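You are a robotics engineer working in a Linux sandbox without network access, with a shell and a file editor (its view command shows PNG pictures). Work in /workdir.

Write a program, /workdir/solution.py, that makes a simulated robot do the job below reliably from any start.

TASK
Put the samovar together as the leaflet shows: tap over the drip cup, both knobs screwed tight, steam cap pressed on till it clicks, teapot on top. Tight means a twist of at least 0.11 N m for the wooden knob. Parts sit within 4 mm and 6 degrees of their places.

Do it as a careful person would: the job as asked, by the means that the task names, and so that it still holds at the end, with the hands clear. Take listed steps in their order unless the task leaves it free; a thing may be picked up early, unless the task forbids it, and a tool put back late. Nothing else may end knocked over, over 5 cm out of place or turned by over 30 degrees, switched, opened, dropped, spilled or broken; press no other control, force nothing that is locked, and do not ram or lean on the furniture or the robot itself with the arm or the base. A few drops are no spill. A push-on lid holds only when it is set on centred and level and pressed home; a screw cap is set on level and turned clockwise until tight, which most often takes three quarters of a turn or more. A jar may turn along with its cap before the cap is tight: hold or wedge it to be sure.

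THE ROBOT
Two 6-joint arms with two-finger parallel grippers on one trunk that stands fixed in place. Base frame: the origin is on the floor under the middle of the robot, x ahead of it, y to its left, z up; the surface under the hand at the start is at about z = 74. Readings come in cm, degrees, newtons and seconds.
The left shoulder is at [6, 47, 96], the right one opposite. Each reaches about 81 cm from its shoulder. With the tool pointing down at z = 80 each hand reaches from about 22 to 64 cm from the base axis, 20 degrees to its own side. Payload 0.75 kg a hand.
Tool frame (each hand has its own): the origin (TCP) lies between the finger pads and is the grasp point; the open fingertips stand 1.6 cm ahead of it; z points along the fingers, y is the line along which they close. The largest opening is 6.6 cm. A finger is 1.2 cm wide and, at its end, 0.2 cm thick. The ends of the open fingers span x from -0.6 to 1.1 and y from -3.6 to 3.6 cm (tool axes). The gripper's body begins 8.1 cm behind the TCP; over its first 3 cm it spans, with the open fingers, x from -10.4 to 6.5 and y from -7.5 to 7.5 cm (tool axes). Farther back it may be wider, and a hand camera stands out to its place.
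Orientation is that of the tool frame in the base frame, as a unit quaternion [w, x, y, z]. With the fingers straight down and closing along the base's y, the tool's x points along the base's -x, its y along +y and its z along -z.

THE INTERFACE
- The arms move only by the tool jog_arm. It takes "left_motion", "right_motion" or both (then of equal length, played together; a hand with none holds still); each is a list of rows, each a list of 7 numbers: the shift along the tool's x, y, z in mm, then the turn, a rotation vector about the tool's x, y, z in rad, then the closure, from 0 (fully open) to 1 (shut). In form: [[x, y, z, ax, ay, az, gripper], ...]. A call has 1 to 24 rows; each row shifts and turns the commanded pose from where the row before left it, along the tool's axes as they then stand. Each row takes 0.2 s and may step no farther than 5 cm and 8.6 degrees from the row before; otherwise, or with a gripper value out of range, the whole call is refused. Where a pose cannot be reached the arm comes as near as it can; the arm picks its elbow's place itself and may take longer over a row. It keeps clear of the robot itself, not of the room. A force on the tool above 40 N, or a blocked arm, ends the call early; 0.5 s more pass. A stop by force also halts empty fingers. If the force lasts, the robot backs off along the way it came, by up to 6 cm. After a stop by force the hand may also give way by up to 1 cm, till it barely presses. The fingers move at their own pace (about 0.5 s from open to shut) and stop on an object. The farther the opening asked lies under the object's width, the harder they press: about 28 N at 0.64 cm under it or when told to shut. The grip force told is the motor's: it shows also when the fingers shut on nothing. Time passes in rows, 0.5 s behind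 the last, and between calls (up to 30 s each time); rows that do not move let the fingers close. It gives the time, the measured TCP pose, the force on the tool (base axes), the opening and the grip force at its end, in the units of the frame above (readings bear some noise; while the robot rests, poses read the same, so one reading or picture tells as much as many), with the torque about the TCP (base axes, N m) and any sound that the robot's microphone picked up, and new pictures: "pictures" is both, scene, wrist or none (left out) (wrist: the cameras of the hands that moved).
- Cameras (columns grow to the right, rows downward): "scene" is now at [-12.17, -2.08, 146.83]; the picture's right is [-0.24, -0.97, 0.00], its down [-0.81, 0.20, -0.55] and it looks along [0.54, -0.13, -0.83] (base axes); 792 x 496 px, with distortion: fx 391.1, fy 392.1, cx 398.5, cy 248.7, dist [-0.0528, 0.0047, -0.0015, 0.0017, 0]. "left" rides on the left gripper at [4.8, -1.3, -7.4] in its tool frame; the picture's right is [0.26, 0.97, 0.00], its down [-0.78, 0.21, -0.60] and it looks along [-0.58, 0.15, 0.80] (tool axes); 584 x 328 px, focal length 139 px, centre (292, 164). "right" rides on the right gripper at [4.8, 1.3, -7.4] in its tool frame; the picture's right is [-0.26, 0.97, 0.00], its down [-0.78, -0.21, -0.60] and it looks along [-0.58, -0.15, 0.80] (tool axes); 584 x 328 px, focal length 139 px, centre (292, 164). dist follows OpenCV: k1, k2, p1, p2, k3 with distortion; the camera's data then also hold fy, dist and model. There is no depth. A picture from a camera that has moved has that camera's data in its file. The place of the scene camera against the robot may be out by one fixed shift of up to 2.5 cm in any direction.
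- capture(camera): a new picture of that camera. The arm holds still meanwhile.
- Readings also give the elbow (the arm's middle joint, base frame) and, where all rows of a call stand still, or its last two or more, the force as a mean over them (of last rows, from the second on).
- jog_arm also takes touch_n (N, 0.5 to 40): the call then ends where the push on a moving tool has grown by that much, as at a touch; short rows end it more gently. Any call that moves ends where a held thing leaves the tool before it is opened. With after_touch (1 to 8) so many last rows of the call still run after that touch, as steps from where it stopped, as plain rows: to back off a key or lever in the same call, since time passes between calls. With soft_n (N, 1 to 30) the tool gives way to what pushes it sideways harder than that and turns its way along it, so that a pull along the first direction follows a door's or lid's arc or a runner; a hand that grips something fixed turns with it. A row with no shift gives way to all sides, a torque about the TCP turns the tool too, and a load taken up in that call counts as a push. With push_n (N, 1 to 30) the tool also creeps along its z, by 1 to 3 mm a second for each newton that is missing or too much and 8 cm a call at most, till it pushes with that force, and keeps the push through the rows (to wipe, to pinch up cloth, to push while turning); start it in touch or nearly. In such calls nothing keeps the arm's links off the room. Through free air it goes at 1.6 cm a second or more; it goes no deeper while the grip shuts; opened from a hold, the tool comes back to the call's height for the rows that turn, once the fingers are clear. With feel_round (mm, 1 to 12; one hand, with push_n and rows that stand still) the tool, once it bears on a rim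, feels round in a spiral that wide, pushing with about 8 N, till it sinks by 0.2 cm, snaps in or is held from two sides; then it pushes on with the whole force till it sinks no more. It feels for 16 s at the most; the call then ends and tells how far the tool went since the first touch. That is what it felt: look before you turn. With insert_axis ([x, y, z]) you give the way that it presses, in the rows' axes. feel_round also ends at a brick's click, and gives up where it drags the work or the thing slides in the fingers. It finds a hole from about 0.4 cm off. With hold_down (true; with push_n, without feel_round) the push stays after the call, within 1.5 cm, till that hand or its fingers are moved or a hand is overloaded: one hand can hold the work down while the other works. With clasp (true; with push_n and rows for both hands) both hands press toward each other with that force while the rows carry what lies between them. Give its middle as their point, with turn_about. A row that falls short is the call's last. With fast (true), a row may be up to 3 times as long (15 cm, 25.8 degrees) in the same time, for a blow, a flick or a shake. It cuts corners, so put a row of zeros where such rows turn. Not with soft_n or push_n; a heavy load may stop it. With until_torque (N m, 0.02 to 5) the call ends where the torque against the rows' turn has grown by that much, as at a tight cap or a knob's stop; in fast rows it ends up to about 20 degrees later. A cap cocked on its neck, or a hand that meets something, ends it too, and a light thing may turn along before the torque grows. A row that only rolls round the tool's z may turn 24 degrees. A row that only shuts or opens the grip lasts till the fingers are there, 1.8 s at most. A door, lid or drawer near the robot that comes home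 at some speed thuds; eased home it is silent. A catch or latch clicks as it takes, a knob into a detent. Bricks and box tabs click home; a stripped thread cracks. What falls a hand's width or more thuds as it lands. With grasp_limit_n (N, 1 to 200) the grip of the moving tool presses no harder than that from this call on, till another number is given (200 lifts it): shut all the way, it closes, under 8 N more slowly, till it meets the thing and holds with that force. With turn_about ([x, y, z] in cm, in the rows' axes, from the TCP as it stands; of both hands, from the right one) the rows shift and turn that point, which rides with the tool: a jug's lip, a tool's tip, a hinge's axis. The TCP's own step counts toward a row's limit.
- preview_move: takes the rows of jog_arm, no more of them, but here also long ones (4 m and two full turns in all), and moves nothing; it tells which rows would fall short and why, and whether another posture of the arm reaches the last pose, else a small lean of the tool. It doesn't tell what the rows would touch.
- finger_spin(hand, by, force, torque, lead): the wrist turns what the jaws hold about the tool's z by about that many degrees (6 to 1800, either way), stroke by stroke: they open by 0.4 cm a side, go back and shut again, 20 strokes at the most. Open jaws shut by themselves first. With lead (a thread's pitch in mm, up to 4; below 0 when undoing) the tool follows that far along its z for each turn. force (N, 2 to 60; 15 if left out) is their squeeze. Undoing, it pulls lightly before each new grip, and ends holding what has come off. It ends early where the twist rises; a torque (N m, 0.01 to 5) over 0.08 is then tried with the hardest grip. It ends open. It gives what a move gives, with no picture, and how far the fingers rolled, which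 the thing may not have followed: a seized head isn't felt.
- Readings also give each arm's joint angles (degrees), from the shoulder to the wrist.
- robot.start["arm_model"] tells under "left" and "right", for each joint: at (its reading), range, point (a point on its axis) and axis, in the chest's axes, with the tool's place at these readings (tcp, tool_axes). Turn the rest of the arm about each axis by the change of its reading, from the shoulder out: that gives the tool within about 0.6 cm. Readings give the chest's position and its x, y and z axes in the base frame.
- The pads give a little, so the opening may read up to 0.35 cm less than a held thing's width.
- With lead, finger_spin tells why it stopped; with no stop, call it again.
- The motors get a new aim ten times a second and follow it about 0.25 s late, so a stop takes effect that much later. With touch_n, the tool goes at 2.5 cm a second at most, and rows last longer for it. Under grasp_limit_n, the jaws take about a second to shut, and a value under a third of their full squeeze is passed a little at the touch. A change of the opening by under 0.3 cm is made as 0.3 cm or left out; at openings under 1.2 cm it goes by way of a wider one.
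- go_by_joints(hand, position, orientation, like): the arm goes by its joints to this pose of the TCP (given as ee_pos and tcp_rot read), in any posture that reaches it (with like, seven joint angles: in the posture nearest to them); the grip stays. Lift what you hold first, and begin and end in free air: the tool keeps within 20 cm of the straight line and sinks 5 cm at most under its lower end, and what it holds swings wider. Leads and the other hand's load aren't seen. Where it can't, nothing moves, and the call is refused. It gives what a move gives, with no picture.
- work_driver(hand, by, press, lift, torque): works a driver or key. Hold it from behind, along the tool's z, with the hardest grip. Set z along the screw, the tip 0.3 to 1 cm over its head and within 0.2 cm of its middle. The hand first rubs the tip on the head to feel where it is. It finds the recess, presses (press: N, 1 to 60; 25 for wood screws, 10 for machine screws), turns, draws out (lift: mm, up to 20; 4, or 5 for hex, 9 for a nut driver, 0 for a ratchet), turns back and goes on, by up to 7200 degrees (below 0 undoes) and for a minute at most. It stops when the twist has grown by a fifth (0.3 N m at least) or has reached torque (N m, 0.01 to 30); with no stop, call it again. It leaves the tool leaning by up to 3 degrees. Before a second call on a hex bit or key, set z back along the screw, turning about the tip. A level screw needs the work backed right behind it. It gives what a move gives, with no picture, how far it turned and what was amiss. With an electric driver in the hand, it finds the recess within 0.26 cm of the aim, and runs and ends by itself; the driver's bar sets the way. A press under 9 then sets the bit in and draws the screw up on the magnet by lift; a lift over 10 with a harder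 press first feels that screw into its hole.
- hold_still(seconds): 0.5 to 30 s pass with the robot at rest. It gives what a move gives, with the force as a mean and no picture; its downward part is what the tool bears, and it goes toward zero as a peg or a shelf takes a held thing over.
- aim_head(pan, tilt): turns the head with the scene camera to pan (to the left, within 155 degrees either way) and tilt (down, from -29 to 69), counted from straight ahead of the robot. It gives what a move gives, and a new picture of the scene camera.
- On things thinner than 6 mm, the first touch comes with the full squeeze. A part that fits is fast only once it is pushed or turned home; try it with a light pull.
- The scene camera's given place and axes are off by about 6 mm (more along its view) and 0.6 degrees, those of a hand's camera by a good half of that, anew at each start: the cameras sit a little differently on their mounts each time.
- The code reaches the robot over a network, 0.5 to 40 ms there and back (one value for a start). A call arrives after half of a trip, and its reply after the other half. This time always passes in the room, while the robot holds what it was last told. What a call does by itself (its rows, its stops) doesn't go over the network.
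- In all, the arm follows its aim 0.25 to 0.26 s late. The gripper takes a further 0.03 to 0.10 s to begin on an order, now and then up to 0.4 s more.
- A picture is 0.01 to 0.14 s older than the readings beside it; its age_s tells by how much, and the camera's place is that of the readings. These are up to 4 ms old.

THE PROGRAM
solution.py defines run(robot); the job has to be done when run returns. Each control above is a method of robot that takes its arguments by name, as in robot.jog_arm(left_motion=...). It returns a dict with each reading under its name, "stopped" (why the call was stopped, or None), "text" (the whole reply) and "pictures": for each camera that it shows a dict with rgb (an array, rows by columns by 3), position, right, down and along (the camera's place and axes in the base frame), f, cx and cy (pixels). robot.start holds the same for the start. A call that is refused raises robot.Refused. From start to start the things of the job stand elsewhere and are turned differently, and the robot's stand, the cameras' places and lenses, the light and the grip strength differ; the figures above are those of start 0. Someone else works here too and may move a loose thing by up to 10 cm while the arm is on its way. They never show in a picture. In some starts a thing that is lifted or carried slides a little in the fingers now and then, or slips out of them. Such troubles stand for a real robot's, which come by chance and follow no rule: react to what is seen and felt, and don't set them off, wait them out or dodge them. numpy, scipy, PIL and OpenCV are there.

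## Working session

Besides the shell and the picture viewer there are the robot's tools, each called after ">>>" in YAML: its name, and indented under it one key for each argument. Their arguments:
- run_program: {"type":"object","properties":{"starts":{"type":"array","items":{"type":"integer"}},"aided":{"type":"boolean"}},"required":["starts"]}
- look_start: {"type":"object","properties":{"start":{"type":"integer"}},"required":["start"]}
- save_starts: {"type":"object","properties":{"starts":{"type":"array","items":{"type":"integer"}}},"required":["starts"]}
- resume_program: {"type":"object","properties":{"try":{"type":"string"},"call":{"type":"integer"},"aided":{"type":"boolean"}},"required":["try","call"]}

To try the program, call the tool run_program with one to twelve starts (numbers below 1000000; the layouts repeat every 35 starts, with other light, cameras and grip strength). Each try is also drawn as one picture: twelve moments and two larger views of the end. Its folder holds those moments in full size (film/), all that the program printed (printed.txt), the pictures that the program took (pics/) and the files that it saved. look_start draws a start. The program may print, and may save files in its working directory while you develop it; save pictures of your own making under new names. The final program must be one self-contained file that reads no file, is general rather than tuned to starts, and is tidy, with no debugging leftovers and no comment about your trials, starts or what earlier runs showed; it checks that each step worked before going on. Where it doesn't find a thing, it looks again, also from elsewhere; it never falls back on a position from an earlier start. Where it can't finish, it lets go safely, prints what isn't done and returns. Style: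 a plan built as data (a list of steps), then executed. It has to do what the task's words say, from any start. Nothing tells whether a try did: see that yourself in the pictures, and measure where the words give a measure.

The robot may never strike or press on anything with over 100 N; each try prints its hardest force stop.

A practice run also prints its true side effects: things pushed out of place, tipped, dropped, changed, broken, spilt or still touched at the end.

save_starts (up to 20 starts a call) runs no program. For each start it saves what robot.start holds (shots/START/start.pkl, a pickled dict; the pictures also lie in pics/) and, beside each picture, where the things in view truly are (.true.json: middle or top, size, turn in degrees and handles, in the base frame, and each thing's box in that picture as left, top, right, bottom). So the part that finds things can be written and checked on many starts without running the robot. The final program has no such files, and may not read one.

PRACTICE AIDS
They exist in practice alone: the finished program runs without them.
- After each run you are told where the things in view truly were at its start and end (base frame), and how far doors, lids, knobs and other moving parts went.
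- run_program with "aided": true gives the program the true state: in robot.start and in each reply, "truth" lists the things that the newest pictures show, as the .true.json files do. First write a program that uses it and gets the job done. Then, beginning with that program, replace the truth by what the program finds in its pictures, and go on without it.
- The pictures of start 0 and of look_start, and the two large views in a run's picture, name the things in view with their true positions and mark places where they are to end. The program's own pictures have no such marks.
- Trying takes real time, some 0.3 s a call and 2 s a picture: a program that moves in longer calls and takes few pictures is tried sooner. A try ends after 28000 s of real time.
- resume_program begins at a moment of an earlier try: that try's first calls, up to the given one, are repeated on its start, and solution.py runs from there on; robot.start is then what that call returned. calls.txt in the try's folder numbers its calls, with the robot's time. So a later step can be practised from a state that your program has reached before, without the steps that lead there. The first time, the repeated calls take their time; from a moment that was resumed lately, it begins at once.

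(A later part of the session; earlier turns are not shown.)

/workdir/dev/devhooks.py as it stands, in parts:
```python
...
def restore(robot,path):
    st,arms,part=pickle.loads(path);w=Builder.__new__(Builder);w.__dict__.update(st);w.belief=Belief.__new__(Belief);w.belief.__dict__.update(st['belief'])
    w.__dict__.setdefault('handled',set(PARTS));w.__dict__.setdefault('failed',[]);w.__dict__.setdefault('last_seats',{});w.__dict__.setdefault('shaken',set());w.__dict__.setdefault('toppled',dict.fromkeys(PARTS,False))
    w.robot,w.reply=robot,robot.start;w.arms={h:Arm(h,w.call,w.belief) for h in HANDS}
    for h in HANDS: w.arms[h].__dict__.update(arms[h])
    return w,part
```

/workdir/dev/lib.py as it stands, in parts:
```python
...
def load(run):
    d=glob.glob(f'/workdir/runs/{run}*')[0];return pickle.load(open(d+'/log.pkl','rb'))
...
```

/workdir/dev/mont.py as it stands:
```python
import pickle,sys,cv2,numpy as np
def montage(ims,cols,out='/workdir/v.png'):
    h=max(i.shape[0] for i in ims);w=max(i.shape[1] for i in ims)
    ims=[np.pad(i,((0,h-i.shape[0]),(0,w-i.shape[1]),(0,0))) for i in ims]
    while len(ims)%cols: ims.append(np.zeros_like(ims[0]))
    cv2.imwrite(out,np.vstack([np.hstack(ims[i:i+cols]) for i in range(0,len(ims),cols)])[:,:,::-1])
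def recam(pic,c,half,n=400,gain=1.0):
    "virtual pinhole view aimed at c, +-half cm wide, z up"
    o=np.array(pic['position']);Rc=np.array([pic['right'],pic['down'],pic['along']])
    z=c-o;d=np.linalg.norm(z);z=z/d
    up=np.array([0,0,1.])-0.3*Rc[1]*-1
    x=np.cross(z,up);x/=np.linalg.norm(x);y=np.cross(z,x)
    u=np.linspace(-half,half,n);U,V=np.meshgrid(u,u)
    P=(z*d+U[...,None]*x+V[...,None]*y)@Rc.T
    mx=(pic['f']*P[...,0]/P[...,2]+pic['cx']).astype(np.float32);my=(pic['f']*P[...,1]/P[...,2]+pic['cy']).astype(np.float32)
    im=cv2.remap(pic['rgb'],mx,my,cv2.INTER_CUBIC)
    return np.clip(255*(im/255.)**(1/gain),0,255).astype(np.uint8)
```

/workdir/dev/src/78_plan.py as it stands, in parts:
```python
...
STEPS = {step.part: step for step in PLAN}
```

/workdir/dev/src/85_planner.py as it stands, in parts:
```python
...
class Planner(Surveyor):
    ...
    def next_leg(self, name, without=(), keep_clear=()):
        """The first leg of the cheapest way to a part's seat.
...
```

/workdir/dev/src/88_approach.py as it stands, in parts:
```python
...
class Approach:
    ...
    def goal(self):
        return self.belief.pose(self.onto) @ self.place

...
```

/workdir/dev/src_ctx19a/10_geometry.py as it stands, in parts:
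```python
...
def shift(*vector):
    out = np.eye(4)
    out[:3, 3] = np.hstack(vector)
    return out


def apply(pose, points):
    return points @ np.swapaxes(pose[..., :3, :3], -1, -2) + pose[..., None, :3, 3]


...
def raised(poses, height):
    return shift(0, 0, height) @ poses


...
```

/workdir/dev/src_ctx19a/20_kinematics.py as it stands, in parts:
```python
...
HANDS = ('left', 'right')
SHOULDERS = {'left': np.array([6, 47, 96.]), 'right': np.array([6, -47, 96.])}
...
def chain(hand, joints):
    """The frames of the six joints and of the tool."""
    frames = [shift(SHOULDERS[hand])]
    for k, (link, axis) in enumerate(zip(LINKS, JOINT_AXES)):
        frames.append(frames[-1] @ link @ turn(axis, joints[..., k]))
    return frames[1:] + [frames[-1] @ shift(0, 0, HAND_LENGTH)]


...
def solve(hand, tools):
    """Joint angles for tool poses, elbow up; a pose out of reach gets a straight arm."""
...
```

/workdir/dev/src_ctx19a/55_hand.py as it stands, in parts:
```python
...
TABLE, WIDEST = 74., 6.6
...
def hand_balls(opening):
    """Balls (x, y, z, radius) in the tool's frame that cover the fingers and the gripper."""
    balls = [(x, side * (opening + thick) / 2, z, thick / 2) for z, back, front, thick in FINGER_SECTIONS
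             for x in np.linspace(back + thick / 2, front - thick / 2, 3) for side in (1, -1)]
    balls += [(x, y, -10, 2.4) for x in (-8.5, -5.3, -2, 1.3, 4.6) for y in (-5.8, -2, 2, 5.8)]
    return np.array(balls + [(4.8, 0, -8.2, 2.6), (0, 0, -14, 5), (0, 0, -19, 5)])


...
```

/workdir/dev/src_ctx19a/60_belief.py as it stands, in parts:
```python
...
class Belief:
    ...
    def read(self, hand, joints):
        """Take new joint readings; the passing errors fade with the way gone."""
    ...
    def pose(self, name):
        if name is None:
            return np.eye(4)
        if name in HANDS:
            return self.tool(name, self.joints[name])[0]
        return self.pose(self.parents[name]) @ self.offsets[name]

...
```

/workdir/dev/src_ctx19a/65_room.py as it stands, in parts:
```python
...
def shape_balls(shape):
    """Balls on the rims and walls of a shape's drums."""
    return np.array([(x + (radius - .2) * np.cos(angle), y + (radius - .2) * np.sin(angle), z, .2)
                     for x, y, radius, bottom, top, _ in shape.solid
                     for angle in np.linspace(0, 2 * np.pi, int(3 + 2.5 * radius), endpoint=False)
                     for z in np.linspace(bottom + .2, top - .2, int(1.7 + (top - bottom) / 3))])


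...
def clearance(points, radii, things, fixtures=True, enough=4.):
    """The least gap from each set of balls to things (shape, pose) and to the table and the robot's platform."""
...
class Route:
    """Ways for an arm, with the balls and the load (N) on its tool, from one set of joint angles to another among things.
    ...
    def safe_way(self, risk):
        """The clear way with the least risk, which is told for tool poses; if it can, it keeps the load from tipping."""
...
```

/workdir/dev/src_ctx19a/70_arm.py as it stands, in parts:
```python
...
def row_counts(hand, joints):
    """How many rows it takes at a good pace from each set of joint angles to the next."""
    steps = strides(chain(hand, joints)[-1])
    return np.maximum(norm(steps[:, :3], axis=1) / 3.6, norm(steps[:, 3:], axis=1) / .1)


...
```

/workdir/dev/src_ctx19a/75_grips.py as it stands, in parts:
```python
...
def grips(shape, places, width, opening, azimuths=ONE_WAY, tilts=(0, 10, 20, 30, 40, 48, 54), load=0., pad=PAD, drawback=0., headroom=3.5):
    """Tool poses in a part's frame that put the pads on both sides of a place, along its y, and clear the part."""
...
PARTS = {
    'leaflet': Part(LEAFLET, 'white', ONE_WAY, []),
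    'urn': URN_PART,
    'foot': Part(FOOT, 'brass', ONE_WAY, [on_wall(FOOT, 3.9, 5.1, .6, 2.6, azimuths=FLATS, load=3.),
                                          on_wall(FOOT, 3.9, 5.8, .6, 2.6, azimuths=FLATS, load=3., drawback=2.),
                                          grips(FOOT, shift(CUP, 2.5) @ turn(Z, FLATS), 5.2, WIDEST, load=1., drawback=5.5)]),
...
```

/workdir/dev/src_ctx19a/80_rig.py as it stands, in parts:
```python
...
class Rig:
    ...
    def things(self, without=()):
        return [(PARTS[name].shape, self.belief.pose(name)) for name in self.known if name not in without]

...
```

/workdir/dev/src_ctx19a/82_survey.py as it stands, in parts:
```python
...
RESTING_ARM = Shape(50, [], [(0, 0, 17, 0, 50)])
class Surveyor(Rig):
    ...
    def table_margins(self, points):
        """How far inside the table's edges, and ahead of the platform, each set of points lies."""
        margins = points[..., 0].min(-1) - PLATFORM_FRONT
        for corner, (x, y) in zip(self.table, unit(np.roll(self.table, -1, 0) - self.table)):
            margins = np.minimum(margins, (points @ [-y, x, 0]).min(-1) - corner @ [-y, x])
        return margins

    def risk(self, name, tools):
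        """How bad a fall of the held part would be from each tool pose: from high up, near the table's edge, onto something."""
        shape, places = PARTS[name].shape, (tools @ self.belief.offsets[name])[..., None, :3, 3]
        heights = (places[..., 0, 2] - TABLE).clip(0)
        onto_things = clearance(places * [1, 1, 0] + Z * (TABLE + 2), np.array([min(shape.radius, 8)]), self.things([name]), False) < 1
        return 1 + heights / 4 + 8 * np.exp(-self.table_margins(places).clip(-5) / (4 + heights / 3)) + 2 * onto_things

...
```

```bash
cd /workdir/dev; cat > sl2.py <<'E'
exec(open('lib.py').read())
for run,a,b,h in (('064_start323',1046,1060,'right'),('060_start271',1198,1210,'right'),('062_start289',894,903,'right'),('064_start315',886,894,'right')):
    L,V=load(run);print(run)
    for n in range(a,b):
        c,_,r=L[n-1]
        t=[t for t in r.get('truth',[]) if t['name']=='small teapot'] if c=='capture' else []
        print(n,c,r['time'],np.round(r[h+'_ee_pos'],1),r[h+'_width'],r[h+'_grasp_force'],r[h+'_contact_force'],r.get('heard'),t and (t[0]['centre'],t[0]['tilt']))
    del L,V
E
python3 sl2.py
```

```text
064_start323
1046 capture 1685.8 [ 52.1 -30.6  84.2] 6.59 0.1 [-3.2, -3.0, 0.7] None ([52.0, -31.3, 77.9], 0)
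1047 jog_arm 1687.2 [ 52.1 -30.7  82.8] 6.59 0.1 [-4.9, -1.5, 1.2] None []
1048 jog_arm 1688.1 [ 52.2 -30.6  82.6] 6.59 0.1 [0.2, 0.3, -0.3] None []
1049 jog_arm 1689.2 [ 52.3 -30.6  82.6] 6.59 0.1 [2.5, 2.3, -1.5] None []
1050 jog_arm 1690.5 [ 52.3 -30.5  82.9] 5.47 29.5 [1.8, 1.7, 1.9] None []
1051 jog_arm 1691.7 [ 52.4 -30.5  83. ] 5.47 30.6 [-2.3, -2.1, -2.0] None []
1052 jog_arm 1693.2 [ 52.4 -30.4  86.1] 5.47 29.8 [2.3, 1.7, -3.2] None []
1053 capture 1693.2 [ 52.4 -30.4  86.1] 5.47 29.8 [2.3, 1.7, -3.2] None ([52.3, -31.1, 81.2], 1)
1054 jog_arm 1698.0 [ 55.8 -14.6  91.9] 5.44 29.6 [0.7, 0.0, -2.8] None []
1055 jog_arm 1702.1 [ 51.9  -0.8 105. ] 5.44 29.3 [0.9, 0.1, -3.9] None []
1056 jog_arm 1704.8 [ 42.4   5.8 113.8] 0.0 23.8 [0.2, 1.3, 2.5] thud []
1057 jog_arm 1706.1 [ 42.4   5.9 113.7] 0.0 23.5 [2.2, 2.9, 2.0] None []
1058 jog_arm 1707.4 [ 42.4   5.8 113.7] 1.5 0.0 [-0.8, -2.0, -1.3] None []
1059 jog_arm 1709.7 [ 41.4   4.4 120. ] 1.5 0.1 [0.5, 0.7, -0.3] None []
060_start271
1198 capture 1652.4 [ 35.2 -38.2  84.4] 6.6 0.0 [0.3, 0.1, 1.6] None ([35.8, -37.9, 77.9], 0)
1199 jog_arm 1653.8 [ 35.2 -38.2  84.4] 6.6 0.1 [0.3, -0.9, 0.3] None []
1200 jog_arm 1654.7 [ 35.3 -38.3  84.4] 6.6 0.1 [1.9, -0.8, -1.6] None []
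1201 jog_arm 1655.8 [ 35.2 -38.3  82.9] 6.6 0.1 [0.1, -0.9, 0.9] None []
1202 jog_arm 1657.0 [ 35.2 -38.4  82.8] 6.6 0.0 [-0.6, -0.5, -0.7] None []
1203 jog_arm 1658.3 [ 35.3 -38.3  82.9] 5.48 20.8 [1.0, 0.5, 0.9] None []
1204 jog_arm 1659.4 [ 35.3 -38.3  82.9] 5.48 21.5 [-0.4, -0.1, 0.0] None []
1205 jog_arm 1661.0 [ 35.2 -38.4  85.7] 5.48 20.8 [-0.6, -0.4, -3.6] None []
1206 capture 1661.0 [ 35.2 -38.4  85.7] 5.48 20.8 [-0.6, -0.4, -3.6] None ([35.5, -37.9, 80.8], 0)
1207 jog_arm 1665.7 [ 48.6 -17.6  96.6] 5.48 20.9 [-1.8, -1.7, -2.2] None []
1208 jog_arm 1669.3 [ 38.7   1.  113.2] 0.0 16.4 [-3.5, -4.6, -3.5] thud []
1209 jog_arm 1670.7 [ 38.7   1.  113.2] 0.0 16.9 [-2.4, -4.5, -3.6] None []
062_start289
894 capture 1425.0 [ 36.7 -36.7  84.2] 6.6 0.0 [0.5, 1.0, 0.5] None ([37.0, -36.5, 77.9], 0)
895 jog_arm 1426.5 [ 36.6 -36.8  82.5] 6.6 0.1 [0.0, -0.8, 1.2] None []
896 jog_arm 1427.7 [ 36.6 -36.9  82.5] 6.6 0.0 [-0.2, -0.7, 0.6] None []
897 jog_arm 1429.0 [ 36.6 -36.9  82.5] 5.47 24.1 [0.9, 1.4, 1.5] None []
898 jog_arm 1430.1 [ 36.7 -36.9  82.5] 5.47 24.0 [0.6, 1.3, 0.5] None []
899 jog_arm 1431.7 [ 36.4 -37.   85.2] 5.47 23.9 [0.3, -0.3, -4.1] None []
900 capture 1431.7 [ 36.4 -37.   85.2] 5.47 23.9 [0.3, -0.3, -4.1] None ([36.7, -36.8, 80.7], 1)
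901 jog_arm 1434.6 [ 48.4 -23.9  93.4] 0.0 19.0 [-0.2, 0.2, -2.3] None []
902 jog_arm 1435.9 [ 48.4 -23.9  93.4] 0.0 18.9 [0.4, -0.2, -0.6] None []
064_start315
886 capture 1337.8 [ 36.7 -52.9  84.4] 6.58 0.1 [1.1, 0.8, 2.1] None ([36.0, -52.8, 77.9], 0)
887 jog_arm 1338.9 [ 36.5 -52.9  84.5] 6.58 0.1 [1.5, 0.5, -0.9] None []
888 jog_arm 1340.1 [ 36.4 -52.9  83. ] 6.58 0.0 [0.7, 0.2, 1.4] None []
889 jog_arm 1341.2 [ 36.3 -52.9  83. ] 6.58 0.0 [0.9, -0.5, -1.7] None []
890 jog_arm 1341.9 [ 36.4 -52.9  83.1] 6.45 1.2 [0.2, -0.3, 0.7] None []
891 jog_arm 1343.0 [ 36.4 -52.9  83.1] 5.51 1.0 [0.6, 0.8, -0.2] None []
892 jog_arm 1344.3 [ 36.4 -52.9  83.1] 6.6 0.1 [-1.3, -0.3, -0.4] None []
893 jog_arm 1346.7 [ 36.2 -52.8  89.1] 6.6 0.3 [0.4, -0.1, -2.0] None []
```

```bash
cd /workdir/dev; sed -n 1,55p src/65_room.py; grep -n "def teapot_outline" -A14 src/50_parts.py; cat paper3.py | head -70
```

```text
# ---------------------------------------------------------------- room

PLATFORM_FRONT, PLATFORM_TOP, PLATFORM_MARGIN = 18., 83.3, 1.
MOST_TORQUE = 10.55  # N m with which the shoulder still lifts


def shape_gaps(shape, points):
    """Distances from points in a shape's own frame to its solid."""
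    x, y, radius, bottom, top, bore = shape.solid.T
    reach = np.hypot(points[..., :1] - x, points[..., 1:2] - y)
    out = np.maximum(reach - radius, bore - reach)
    up = np.maximum(points[..., 2:] - top, bottom - points[..., 2:])
    return np.where((out > 0) & (up > 0), np.hypot(out, up), np.maximum(out, up)).min(-1)


def shape_balls(shape):
    """Balls on the rims and walls of a shape's drums."""
    return np.array([(x + (radius - .2) * np.cos(angle), y + (radius - .2) * np.sin(angle), z, .2)
                     for x, y, radius, bottom, top, _ in shape.solid
                     for angle in np.linspace(0, 2 * np.pi, int(3 + 2.5 * radius), endpoint=False)
                     for z in np.linspace(bottom + .2, top - .2, int(1.7 + (top - bottom) / 3))])


def middle_of(shape, pose):
    return pose[:3, 3] + pose[:3, 2] * shape.height / 2


def clearance(points, radii, things, fixtures=True, enough=4.):
    """The least gap from each set of balls to things (shape, pose) and to the table and the robot's platform."""
    gaps = np.full(points.shape[:-1], 99.)
    if fixtures:
        ahead, above = points[..., 0] - PLATFORM_FRONT, points[..., 2] - PLATFORM_TOP
        gaps = np.minimum(points[..., 2] - TABLE, np.maximum(ahead, above) - PLATFORM_MARGIN)
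    for shape, pose in things:
        near = norm(points - middle_of(shape, pose), axis=-1) < np.hypot(shape.radius, shape.height / 2) + radii + enough
        if near.any():
            gaps[near] = np.minimum(gaps[near], shape_gaps(shape, apply(inv(pose), points[near])))
    return np.minimum((gaps - radii).min(-1), enough)


class Route:
    """Ways for an arm, with the balls and the load (N) on its tool, from one set of joint angles to another among things.

    A way is a list of stretches, each a row of joint angles that the arm passes without a halt.
    """

    def __init__(self, hand, start, goal, balls, load, things):
        self.hand, self.start, self.goal, self.balls, self.load, self.things = hand, start, goal, balls, load, things
        self.ends = chain(hand, np.array([start, goal]))[-1]
        self.end_gaps = clearance(*arm_balls(hand, np.array([start, goal]), balls), things, enough=2.5) - .3
        self.shortfalls = {}

    def needed(self, joints):
        """The gap to keep; less near an end that has less."""
        distances = norm(chain(self.hand, joints)[-1][..., None, :3, 3] - self.ends[:, :3, 3], axis=-1)
67:def teapot_outline(eye):
68-    body = [(2.8, .3), (3.6, 1.2), (4.27, 2.4), (4.6, 3.8), (4.46, 5), (3.83, 6.1), (3.48, 6.8)]
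69-    spout = [(5, 3.78, .68), (5.96, 4.5, .55), (6.31, 6.18, .45), (7.3, 7.45, .45)]
70-    handle = [(-4.6, 5.95, .43), (-5.69, 6.52, .43), (-7.06, 5.68, .43), (-6.93, 4.3, .43)]
71-    rows = np.vstack([rod([x0, 0, z0], [x1, 0, z1], radius, BRIGHT, eye)
72-                      for bends in (spout, handle) for (x0, z0, radius), (x1, z1, _) in zip(bends, bends[1:])])
73-    behind = hidden(rows[:, :3], eye, [(0, 0, 2.75, 5, 7.9), (0, 0, 3.8, 2, 6.1)])
74-    return [outline(body, BRIGHT, eye, ends=False), rows[~behind]]
75-
76-
77-FOOT = Shape(
78-    6.2, plate_edges() + [ring(4.25, 6.2, WARM, -1), ring(4.2, 6.2, BRIGHT, 1), ring(3.6, 6.2, DARK),
79-                          ring(2.66, 3.02, WARM, at=CUP)],
80-    [(0, 0, 4.25, 3.8, 6.2, 3.55), (0, 0, 4.25, 1.7, 3.8, 2.8), (0, 0, 6.3, 0, 1.7), (0, -8, 2.4, .8, 1.4),
81-     (0, -11.5, 2.4, .8, 1.4), (*CUP, 2.7, 0, 3.1)] + [(x, y, 2.2, 0, 1.7) for x in (-4.4, 4.4) for y in (-4.4, 4.4)],
# paper check with noise: paper3.py SEED... (layout = seed % 35)
s=open('paper.py').read();exec(s[:s.index('for n in map')])
for seed in map(int,sys.argv[1:]):
    n=seed%35;rng=np.random.default_rng(seed);t0=time.time();w=B(Fake(n));w.log=[];k=0;T={}
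    for f in sorted(glob.glob(f'/workdir/shots/{n}/pics/*.true.json')):
        d=json.load(open(f));d=d if isinstance(d,list) else next(v for v in d.values() if isinstance(v,list))
        for t in d: T[t['name']+str(t['centre'])]=t
    for t in T.values():
        m=TN.get(t['name'])
        if m=='knob': m=('first knob','second knob')[k];k+=1
        if m: w.enter(m,shift(rng.normal(0,.3,2),0)@tpose(t),np.eye(6)*1e-6)
        elif t['name']=='leaflet': w.enter('leaflet',shift(t['centre'][:2],74)@turn(Z,t['yaw']),np.eye(6)*1e-6)
    if w.missing(): print(seed,'missing',w.missing());continue
    x,y=w.belief.pose('key block')[:2,3];x+=rng.normal(-9,.7);w.table=np.array([[x,y-98],[x+69,y-98],[x+69,y+28.5],[x,y+28.5]],float)
    moved=''
    if rng.random()<.7:
        m=rng.choice(list(STEPS))
        for _ in range(50):
            P=shift(turn(Z,rng.uniform(0,360))[:2,0]*rng.uniform(3,10),0)@swung(PARTS[m].shape,w.belief.pose(m),rng.uniform(-25,25))
            if gaps_to(m,P[None],w.things([m]))[0]>1 and w.table_margins(apply(P,shape_balls(PARTS[m].shape)[:,:3]))>1:
                moved=f"{m}{(P-w.belief.pose(m))[:2,3].round()}->{P[:2,3].round()}";w.enter(m,P,np.eye(6)*1e-6);break
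    E=[]
    for st in PLAN:
        for k in range(3):
            try: w.do(st);break
            except Trouble as e: E.append(f'{st.part}: {e}')
        else: break
    print(seed,n,'FAIL' if w.loose() else 'OK',len(w.log),moved,None if w.site is None else w.site[:2,3].round(),*[l for l in w.log if '~' in l or 'slide' in l],*dict.fromkeys(E),flush=True)
```

```bash
cd /workdir/dev; cat > tq9.py <<'E'
exec(open('lib.py').read())
class R: start={}
def risk2(self,name,tools,W=8,H=9.):
    shape, places = PARTS[name].shape, (tools @ self.belief.offsets[name])[..., None, :3, 3]
    heights = (places[..., 0, 2] - TABLE).clip(0)
    onto_things = clearance(places * [1, 1, 0] + Z * (TABLE + 2), np.array([min(shape.radius, 8)]), self.things([name]), False) < 1
    return 1 + heights/8 + W*((heights-4)/(H-4)).clip(0,1) + 8 * np.exp(-self.table_margins(places).clip(-5) / (4 + heights / 3)) + 2 * onto_things
tot=[]
for d in sorted(glob.glob('/workdir/runs/06[34]_start*')):
    for ck in sorted(glob.glob(d+'/ck*.pkl'),key=lambda f:int(f.split('ck')[-1][:-4])):
        w,part=restore(R,open(ck,'rb').read())
        if part==sys.argv[1]: break
    name=part;leg=w.next_leg(name)
    if not leg.final: continue
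    h=leg.hand;t0=raised(w.belief.pose(name)@leg.grip,3);t1=raised(leg.goal@leg.grip,STEPS[name].depth+2.5)
    w.belief.offsets[name]=inv(leg.grip);own=shape_balls(PARTS[name].shape)
    balls=np.vstack([hand_balls(leg.grips.width),np.c_[apply(inv(leg.grip),own[:,:3]),own[:,3]]])
    other=HANDS[h=='left']
    route=Route(h,solve(h,t0),solve(h,t1),balls,leg.grips.load,w.things([name])+[(RESTING_ARM, shift(20, SHOULDERS[other][1], 100))])
    out=[]
    for rk in (lambda t:w.risk(name,t),lambda t:risk2(w,name,t),lambda t:risk2(w,name,t,20)):
        way=route.safe_way(rk)
        if not way: out+=[np.nan]*2;continue
        p=way[0];rc=row_counts(h,p)*1.5*.2;P=(chain(h,p)[-1]@inv(leg.grip))[:,:3,3];hh=(P[1:,2]+P[:-1,2])/2-TABLE
        out+=[rc.sum(),rc[hh>6].sum()]
        if len(sys.argv)>2 and d[-3:] in sys.argv[2:]: print(P.round().astype(int).tolist())
    tot.append(out);print(d[-3:],np.round(out,1))
print(np.nanmean(tot,0))
E
python3 tq9.py teapot 323 297
```

```text
[[38, -47, 77], [41, -44, 77], [44, -42, 77], [47, -39, 77], [49, -36, 77], [50, -33, 77], [49, -31, 77], [49, -28, 78], [49, -25, 80], [49, -22, 83], [49, -20, 85], [49, -18, 88], [49, -16, 91], [49, -14, 94], [49, -12, 97], [48, -9, 99], [46, -6, 102], [43, -4, 104], [40, -1, 104], [36, 1, 102]]
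[[38, -47, 77], [41, -44, 77], [44, -42, 77], [47, -39, 77], [50, -36, 77], [52, -33, 77], [52, -30, 77], [52, -28, 77], [52, -25, 77], [52, -22, 77], [52, -20, 77], [52, -17, 77], [52, -14, 78], [52, -12, 80], [52, -10, 83], [52, -9, 85], [52, -9, 88], [52, -9, 91], [52, -9, 94], [51, -8, 97], [49, -7, 99], [46, -6, 102], [43, -4, 104], [40, -1, 104], [36, 1, 102]]
[[38, -47, 77], [41, -44, 77], [44, -42, 77], [47, -39, 77], [50, -36, 77], [52, -33, 77], [52, -30, 77], [52, -28, 77], [52, -25, 77], [52, -22, 77], [52, -20, 77], [52, -17, 77], [52, -14, 77], [52, -12, 78], [52, -10, 80], [52, -9, 83], [52, -9, 85], [52, -9, 88], [52, -9, 91], [52, -9, 94], [51, -8, 97], [49, -7, 99], [46, -6, 102], [43, -4, 104], [40, -1, 104], [36, 1, 102]]
297 [5.9 3.6 6.7 3.2 6.9 3.2]
298 [5.5 3.8 5.6 3.8 5.3 3.5]
299 [4.8 3.9 5.9 3.3 6.2 3.3]
300 [7.8 4.9 7.9 4.4 7.9 4.5]
301 [5.1 3.6 5.6 3.2 5.9 3.1]
302 [10.   5.8 10.   5.2 10.9  4.2]
303 [6.3 3.8 6.3 3.8 6.5 3.7]
304 [7.  4.8 7.5 4.1 7.5 4.1]
305 [8.2 6.1 8.2 5.1 8.2 5.1]
306 [5.7 3.5 6.5 3.2 6.2 2.9]
307 [4.9 3.8 5.7 3.4 5.5 3. ]
308 [8.3 5.2 8.3 5.2 8.9 5. ]
309 [5.4 3.9 6.  3.5 6.4 3.4]
310 [6.4 3.6 6.9 3.2 6.6 2.9]
311 [5.9 5.5 5.9 4.9 6.1 4.9]
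312 [7.2 3.8 7.3 3.6 7.4 3.4]
313 [5.5 4.1 5.5 4.1 5.6 3.9]
314 [5.4 3.6 5.9 3.2 6.1 3.2]
315 [6.  3.8 6.2 3.6 6.1 3.3]
316 [6.2 3.4 6.7 3.3 6.5 2.9]
317 [5.3 3.7 6.3 3.2 6.4 3.2]
318 [6.  3.5 6.4 3.2 6.5 3.2]
319 [9.  8.1 9.  7.  9.  6.9]
[[52, -31, 77], [51, -29, 77], [51, -26, 77], [53, -23, 77], [54, -20, 78], [55, -18, 79], [57, -14, 80], [58, -11, 83], [58, -9, 85], [57, -7, 88], [56, -4, 91], [55, -2, 94], [53, 0, 97], [51, 2, 99], [50, 4, 102], [47, 5, 104], [43, 7, 105], [40, 8, 104], [39, 10, 102]]
[[52, -31, 77], [51, -29, 77], [51, -26, 77], [53, -23, 77], [55, -20, 77], [57, -17, 78], [57, -14, 80], [58, -11, 83], [58, -9, 85], [57, -7, 88], [56, -4, 91], [55, -2, 94], [53, 0, 97], [51, 2, 99], [50, 4, 102], [47, 5, 104], [43, 7, 105], [40, 8, 104], [39, 10, 102]]
[[52, -31, 77], [51, -29, 77], [51, -26, 77], [53, -23, 77], [55, -20, 77], [57, -17, 77], [57, -14, 78], [58, -11, 80], [58, -10, 83], [58, -8, 85], [57, -7, 88], [56, -4, 91], [55, -2, 94], [53, 0, 97], [51, 1, 99], [48, 3, 102], [45, 4, 104], [42, 6, 105], [40, 8, 104], [39, 10, 102]]
323 [9.3 6.2 9.3 6.2 9.3 5.7]
[6.55 4.42 6.9  4.05 7.   3.85]
```

```bash
cd /workdir/dev; grep -n "no clear path" -B6 ../runs/064_start312/say.txt | cut -c1-170 | tail -n 8;  grep -n "no clear path" -B6 ../runs/064_start313/say.txt | cut -c1-170 | tail -n 8; grep -n "no clear path" -B6 ../runs/064_start319/say.txt | cut -c1-170 | tail -n 8; grep -E "LEG|SLIDE|TROUBLE" ../runs/064_start313/say.txt | cut -c1-130
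```

```text
196-[106]   pick first knob left miss [ 0.01  0.04 -0.1   0.   -0.    0.  ] [-34.9   44.05  91.79 -41.33  61.91 -46.24] TRUE z [73.7, 76.8] c [34.0, 12.0, 75.2] tilt 92 y
197-[108]   width 2.33
198-[111]     spot foot        ok  d19 sh0.79 n89/89 sur1.3 [ 0.05 -0.11 -0.09] [0.1 0.2 0. ] true-fit [-0.15  0.06  0.11] yaw -0 tilt 0
199-[111]     spot first knob  ok  d10 sh0.81 n52/51 sur0.1 [-0.03  0.02 -0.01] [-0.1  0.2 -0.2] true-fit [ 2.07 -0.45  0.06] yaw -92 tilt 93
200-[111]   in hand [-0.09  0.02  0.08 -0.12  0.1   0.1 ] TRUE z [76.7, 79.9] c [33.8, 12.0, 78.3] tilt 93 yaw 121.0 belief-err [-2.06  0.44 -0.05]
201-[111]   NO safe way
202:[111] TROUBLE no clear path for the left arm
1013-[664]     turn ring lid True -0.3
1014-[664]     spot ring lid    ok  d12 sh0.84 n264/265 sur0.1 [-0.02  0.01 -0.02] [-0.2 -0.1  0.1] true-fit [ 0.06 -0.04 -0.01] yaw 0 tilt 0
1015-[664]     spot foot        ok  d24 sh0.89 n42/42 sur0.2 [-0.    0.02  0.  ] [0.  0.3 0. ] true-fit [-0.05 -0.01  0.06] yaw 1 tilt 0
1016-[664]     spot crown       ok  d22 sh0.86 n49/49 sur0.2 [ 0.02 -0.01 -0.02] [0.1 0.2 0. ] true-fit [ 0.08 -0.04 -0.  ] yaw -177 tilt 0
1017-[664]   in hand [ 0.05 -0.01 -0.04  0.09  0.31 -0.08] TRUE z [76.7, 80.2] c [43.7, 3.4, 78.4] tilt 0 yaw -143.0 belief-err [-0.06  0.01  0.02]
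1018-[664]   NO safe way
1019:[664] TROUBLE no clear path for the left arm
663-[448]     spot ring lid    ok  d12 sh0.78 n259/260 sur0.1 [0.   0.02 0.04] [ 0.  -0.4  0.1] true-fit [-0.07 -0.1  -0.04] yaw 0 tilt 0
664-[448]     turn teapot True 0.5
665-[448]     spot teapot      ok  d25 sh0.59 n68/68 sur0.2 [ 0.02  0.03 -0.03] [-0.  -0.   0.3] true-fit [-0.16 -0.15 -0.02] yaw 0 tilt 0
666-[448]     spot crown       ok  d21 sh0.96 n74/74 sur0.6 [ 0.05 -0.08 -0.03] [ 0.1  0.1 -0.1] true-fit [-0.16 -0.08 -0.01] yaw 113 tilt 0
667-[448]   in hand [-0.02  0.    0.03 -0.05 -0.3  -0.14] TRUE z [76.8, 80.3] c [42.9, -14.7, 78.5] tilt 0 yaw 38.0 belief-err [0.03 0.09 0.02]
668-[448]   NO safe way
669:[448] TROUBLE no clear path for the right arm
[17] LEG grate right cost 7.6 False [ 44. -19.  74.] -> [39. -7. 74.] yaw 23 lean 0 tilt 0
[45] LEG first knob left cost 7.5 False [37. 28. 75.] -> [51. 52. 74.] yaw -86 lean 0 tilt 45
[75] LEG second knob left cost 13.1 False [56. 19. 75.] -> [43. 53. 75.] yaw 5 lean 92 tilt 2
[103] LEG second knob left cost 7.3 False [44. 53. 75.] -> [43. 56. 74.] yaw -117 lean 0 tilt 45
[131] LEG steam cap left cost 6.6 False [46. 20. 74.] -> [54. 44. 74.] yaw -48 lean 0 tilt 10
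[174] LEG crown right cost 7.7 False [ 58. -31.  74.] -> [ 48. -11.  74.] yaw 17 lean 0 tilt 0
[202] LEG teapot right cost 10.5 False [ 43. -37.  74.] -> [ 40. -20.  74.] yaw 84 lean 0 tilt 0
[228] LEG teapot lid right cost 16.2 False [ 62. -44.  74.] -> [39. 16. 74.] yaw 5 lean 0 tilt 40
[260] LEG teapot lid left cost 6.5 False [39. 16. 74.] -> [51. 37. 74.] yaw 93 lean 0 tilt 10
[286] SLIDE foot left cost 0.3 True [49.93  4.01 73.96] yaw 98 -> [44.   24.   73.96] yaw 98 tilt 10
[309] LEG ash pan left cost 1.3 True [37.  8. 74.] -> [44. 24. 76.] yaw 22 lean 0 tilt 0
[352] LEG grate left cost 1.3 True [39. -7. 74.] -> [44. 24. 78.] yaw -68 lean 0 tilt 20
[390] LEG ring lid right cost 10.4 False [ 62. -15.  74.] -> [44.  3. 74.] yaw -143 lean 0 tilt 30
[450] SLIDE urn left cost 0.4 True [69.6  38.57 73.99] yaw -144 -> [63.6  44.57 73.99] yaw -144 tilt 30
[461] TROUBLE the left arm was stopped: stopped in row 8 (left hand): the held thing left the tool; the commanded pose is now the 
[488] SLIDE urn left cost 0.4 True [69.44 38.63 74.  ] yaw -145 -> [63.44 44.63 74.  ] yaw -145 tilt 30
[507] LEG second knob left cost 5.8 False [51. 51. 74.] -> [46. 51. 74.] yaw -136 lean 0 tilt 0
[549] SLIDE urn left cost 0.2 True [66.33 43.43 74.01] yaw -145 -> [60.27 51.42 74.01] yaw -145 tilt 20
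[568] LEG urn left cost 2.0 True [61. 51. 74.] -> [44. 24. 79.] yaw 97 lean 0 tilt 30
[602] LEG tap key left cost 4.5 True [46. 44. 74.] -> [56. 25. 83.] yaw 98 lean 0 tilt 30
[645] LEG ring lid left cost 2.3 True [44.  3. 74.] -> [44. 24. 92.] yaw 98 lean 0 tilt 30
[664] TROUBLE no clear path for the left arm
[678] LEG ring lid left cost 2.2 True [44.  3. 74.] -> [44. 24. 92.] yaw 98 lean 0 tilt 30
[724] LEG first knob left cost 0.4 True [43. 56. 74.] -> [43. 30. 93.] yaw 97 lean 0 tilt 0
[852] SLIDE ring lid left cost 0.8 True [43.86 23.59 91.75] yaw 94 -> [43.86 23.59 91.75] yaw 98 tilt 0
[868] LEG second knob left cost 0.4 True [47. 51. 74.] -> [45. 17. 93.] yaw 97 lean 0 tilt 0
[995] SLIDE ring lid left cost 0.8 True [44.02 23.68 91.74] yaw 92 -> [44.02 23.68 91.74] yaw 97 tilt 0
[1013] SLIDE ring lid left cost 0.8 True [44.1  23.74 91.75] yaw 102 -> [44.1  23.74 91.75] yaw 94 tilt 0
[1034] SLIDE urn left cost 0.9 True [44.05 23.58 79.36] yaw 92 -> [44.05 23.58 79.36] yaw 97 tilt 0
[1066] LEG steam cap left cost 1.7 True [54. 43. 74.] -> [50. 24. 93.] yaw 129 lean 0 tilt 0
[1121] SLIDE tap key left cost 2.5 True [56.02 25.13 83.45] yaw 98 -> [56.02 25.13 83.45] yaw 97 tilt 0
[1142] LEG crown left cost 2.3 True [ 48. -11.  74.] -> [44. 24. 95.] yaw 8 lean 0 tilt 40
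[1175] LEG teapot left cost 3.7 True [ 40. -19.  74.] -> [44. 24. 98.] yaw 97 lean 0 tilt 54
[1216] LEG teapot lid left cost 1.1 True [51. 37. 74.] -> [ 44.  24. 106.] yaw -127 lean 0 tilt 20
[1251] LEG teapot lid left cost 1.0 True [ 44.  23. 106.] -> [ 44.  24. 106.] yaw -127 lean 0 tilt 10
[1292] LEG teapot lid left cost 6.0 False [ 44.  23. 106.] -> [57. 40. 74.] yaw 140 lean 0 tilt 10
[1315] LEG teapot left cost 0.3 True [44. 24. 98.] -> [44. 24. 98.] yaw 97 lean 0 tilt 10
[1352] LEG teapot lid left cost 0.8 True [58. 40. 74.] -> [ 44.  24. 106.] yaw 82 lean 0 tilt 10
```

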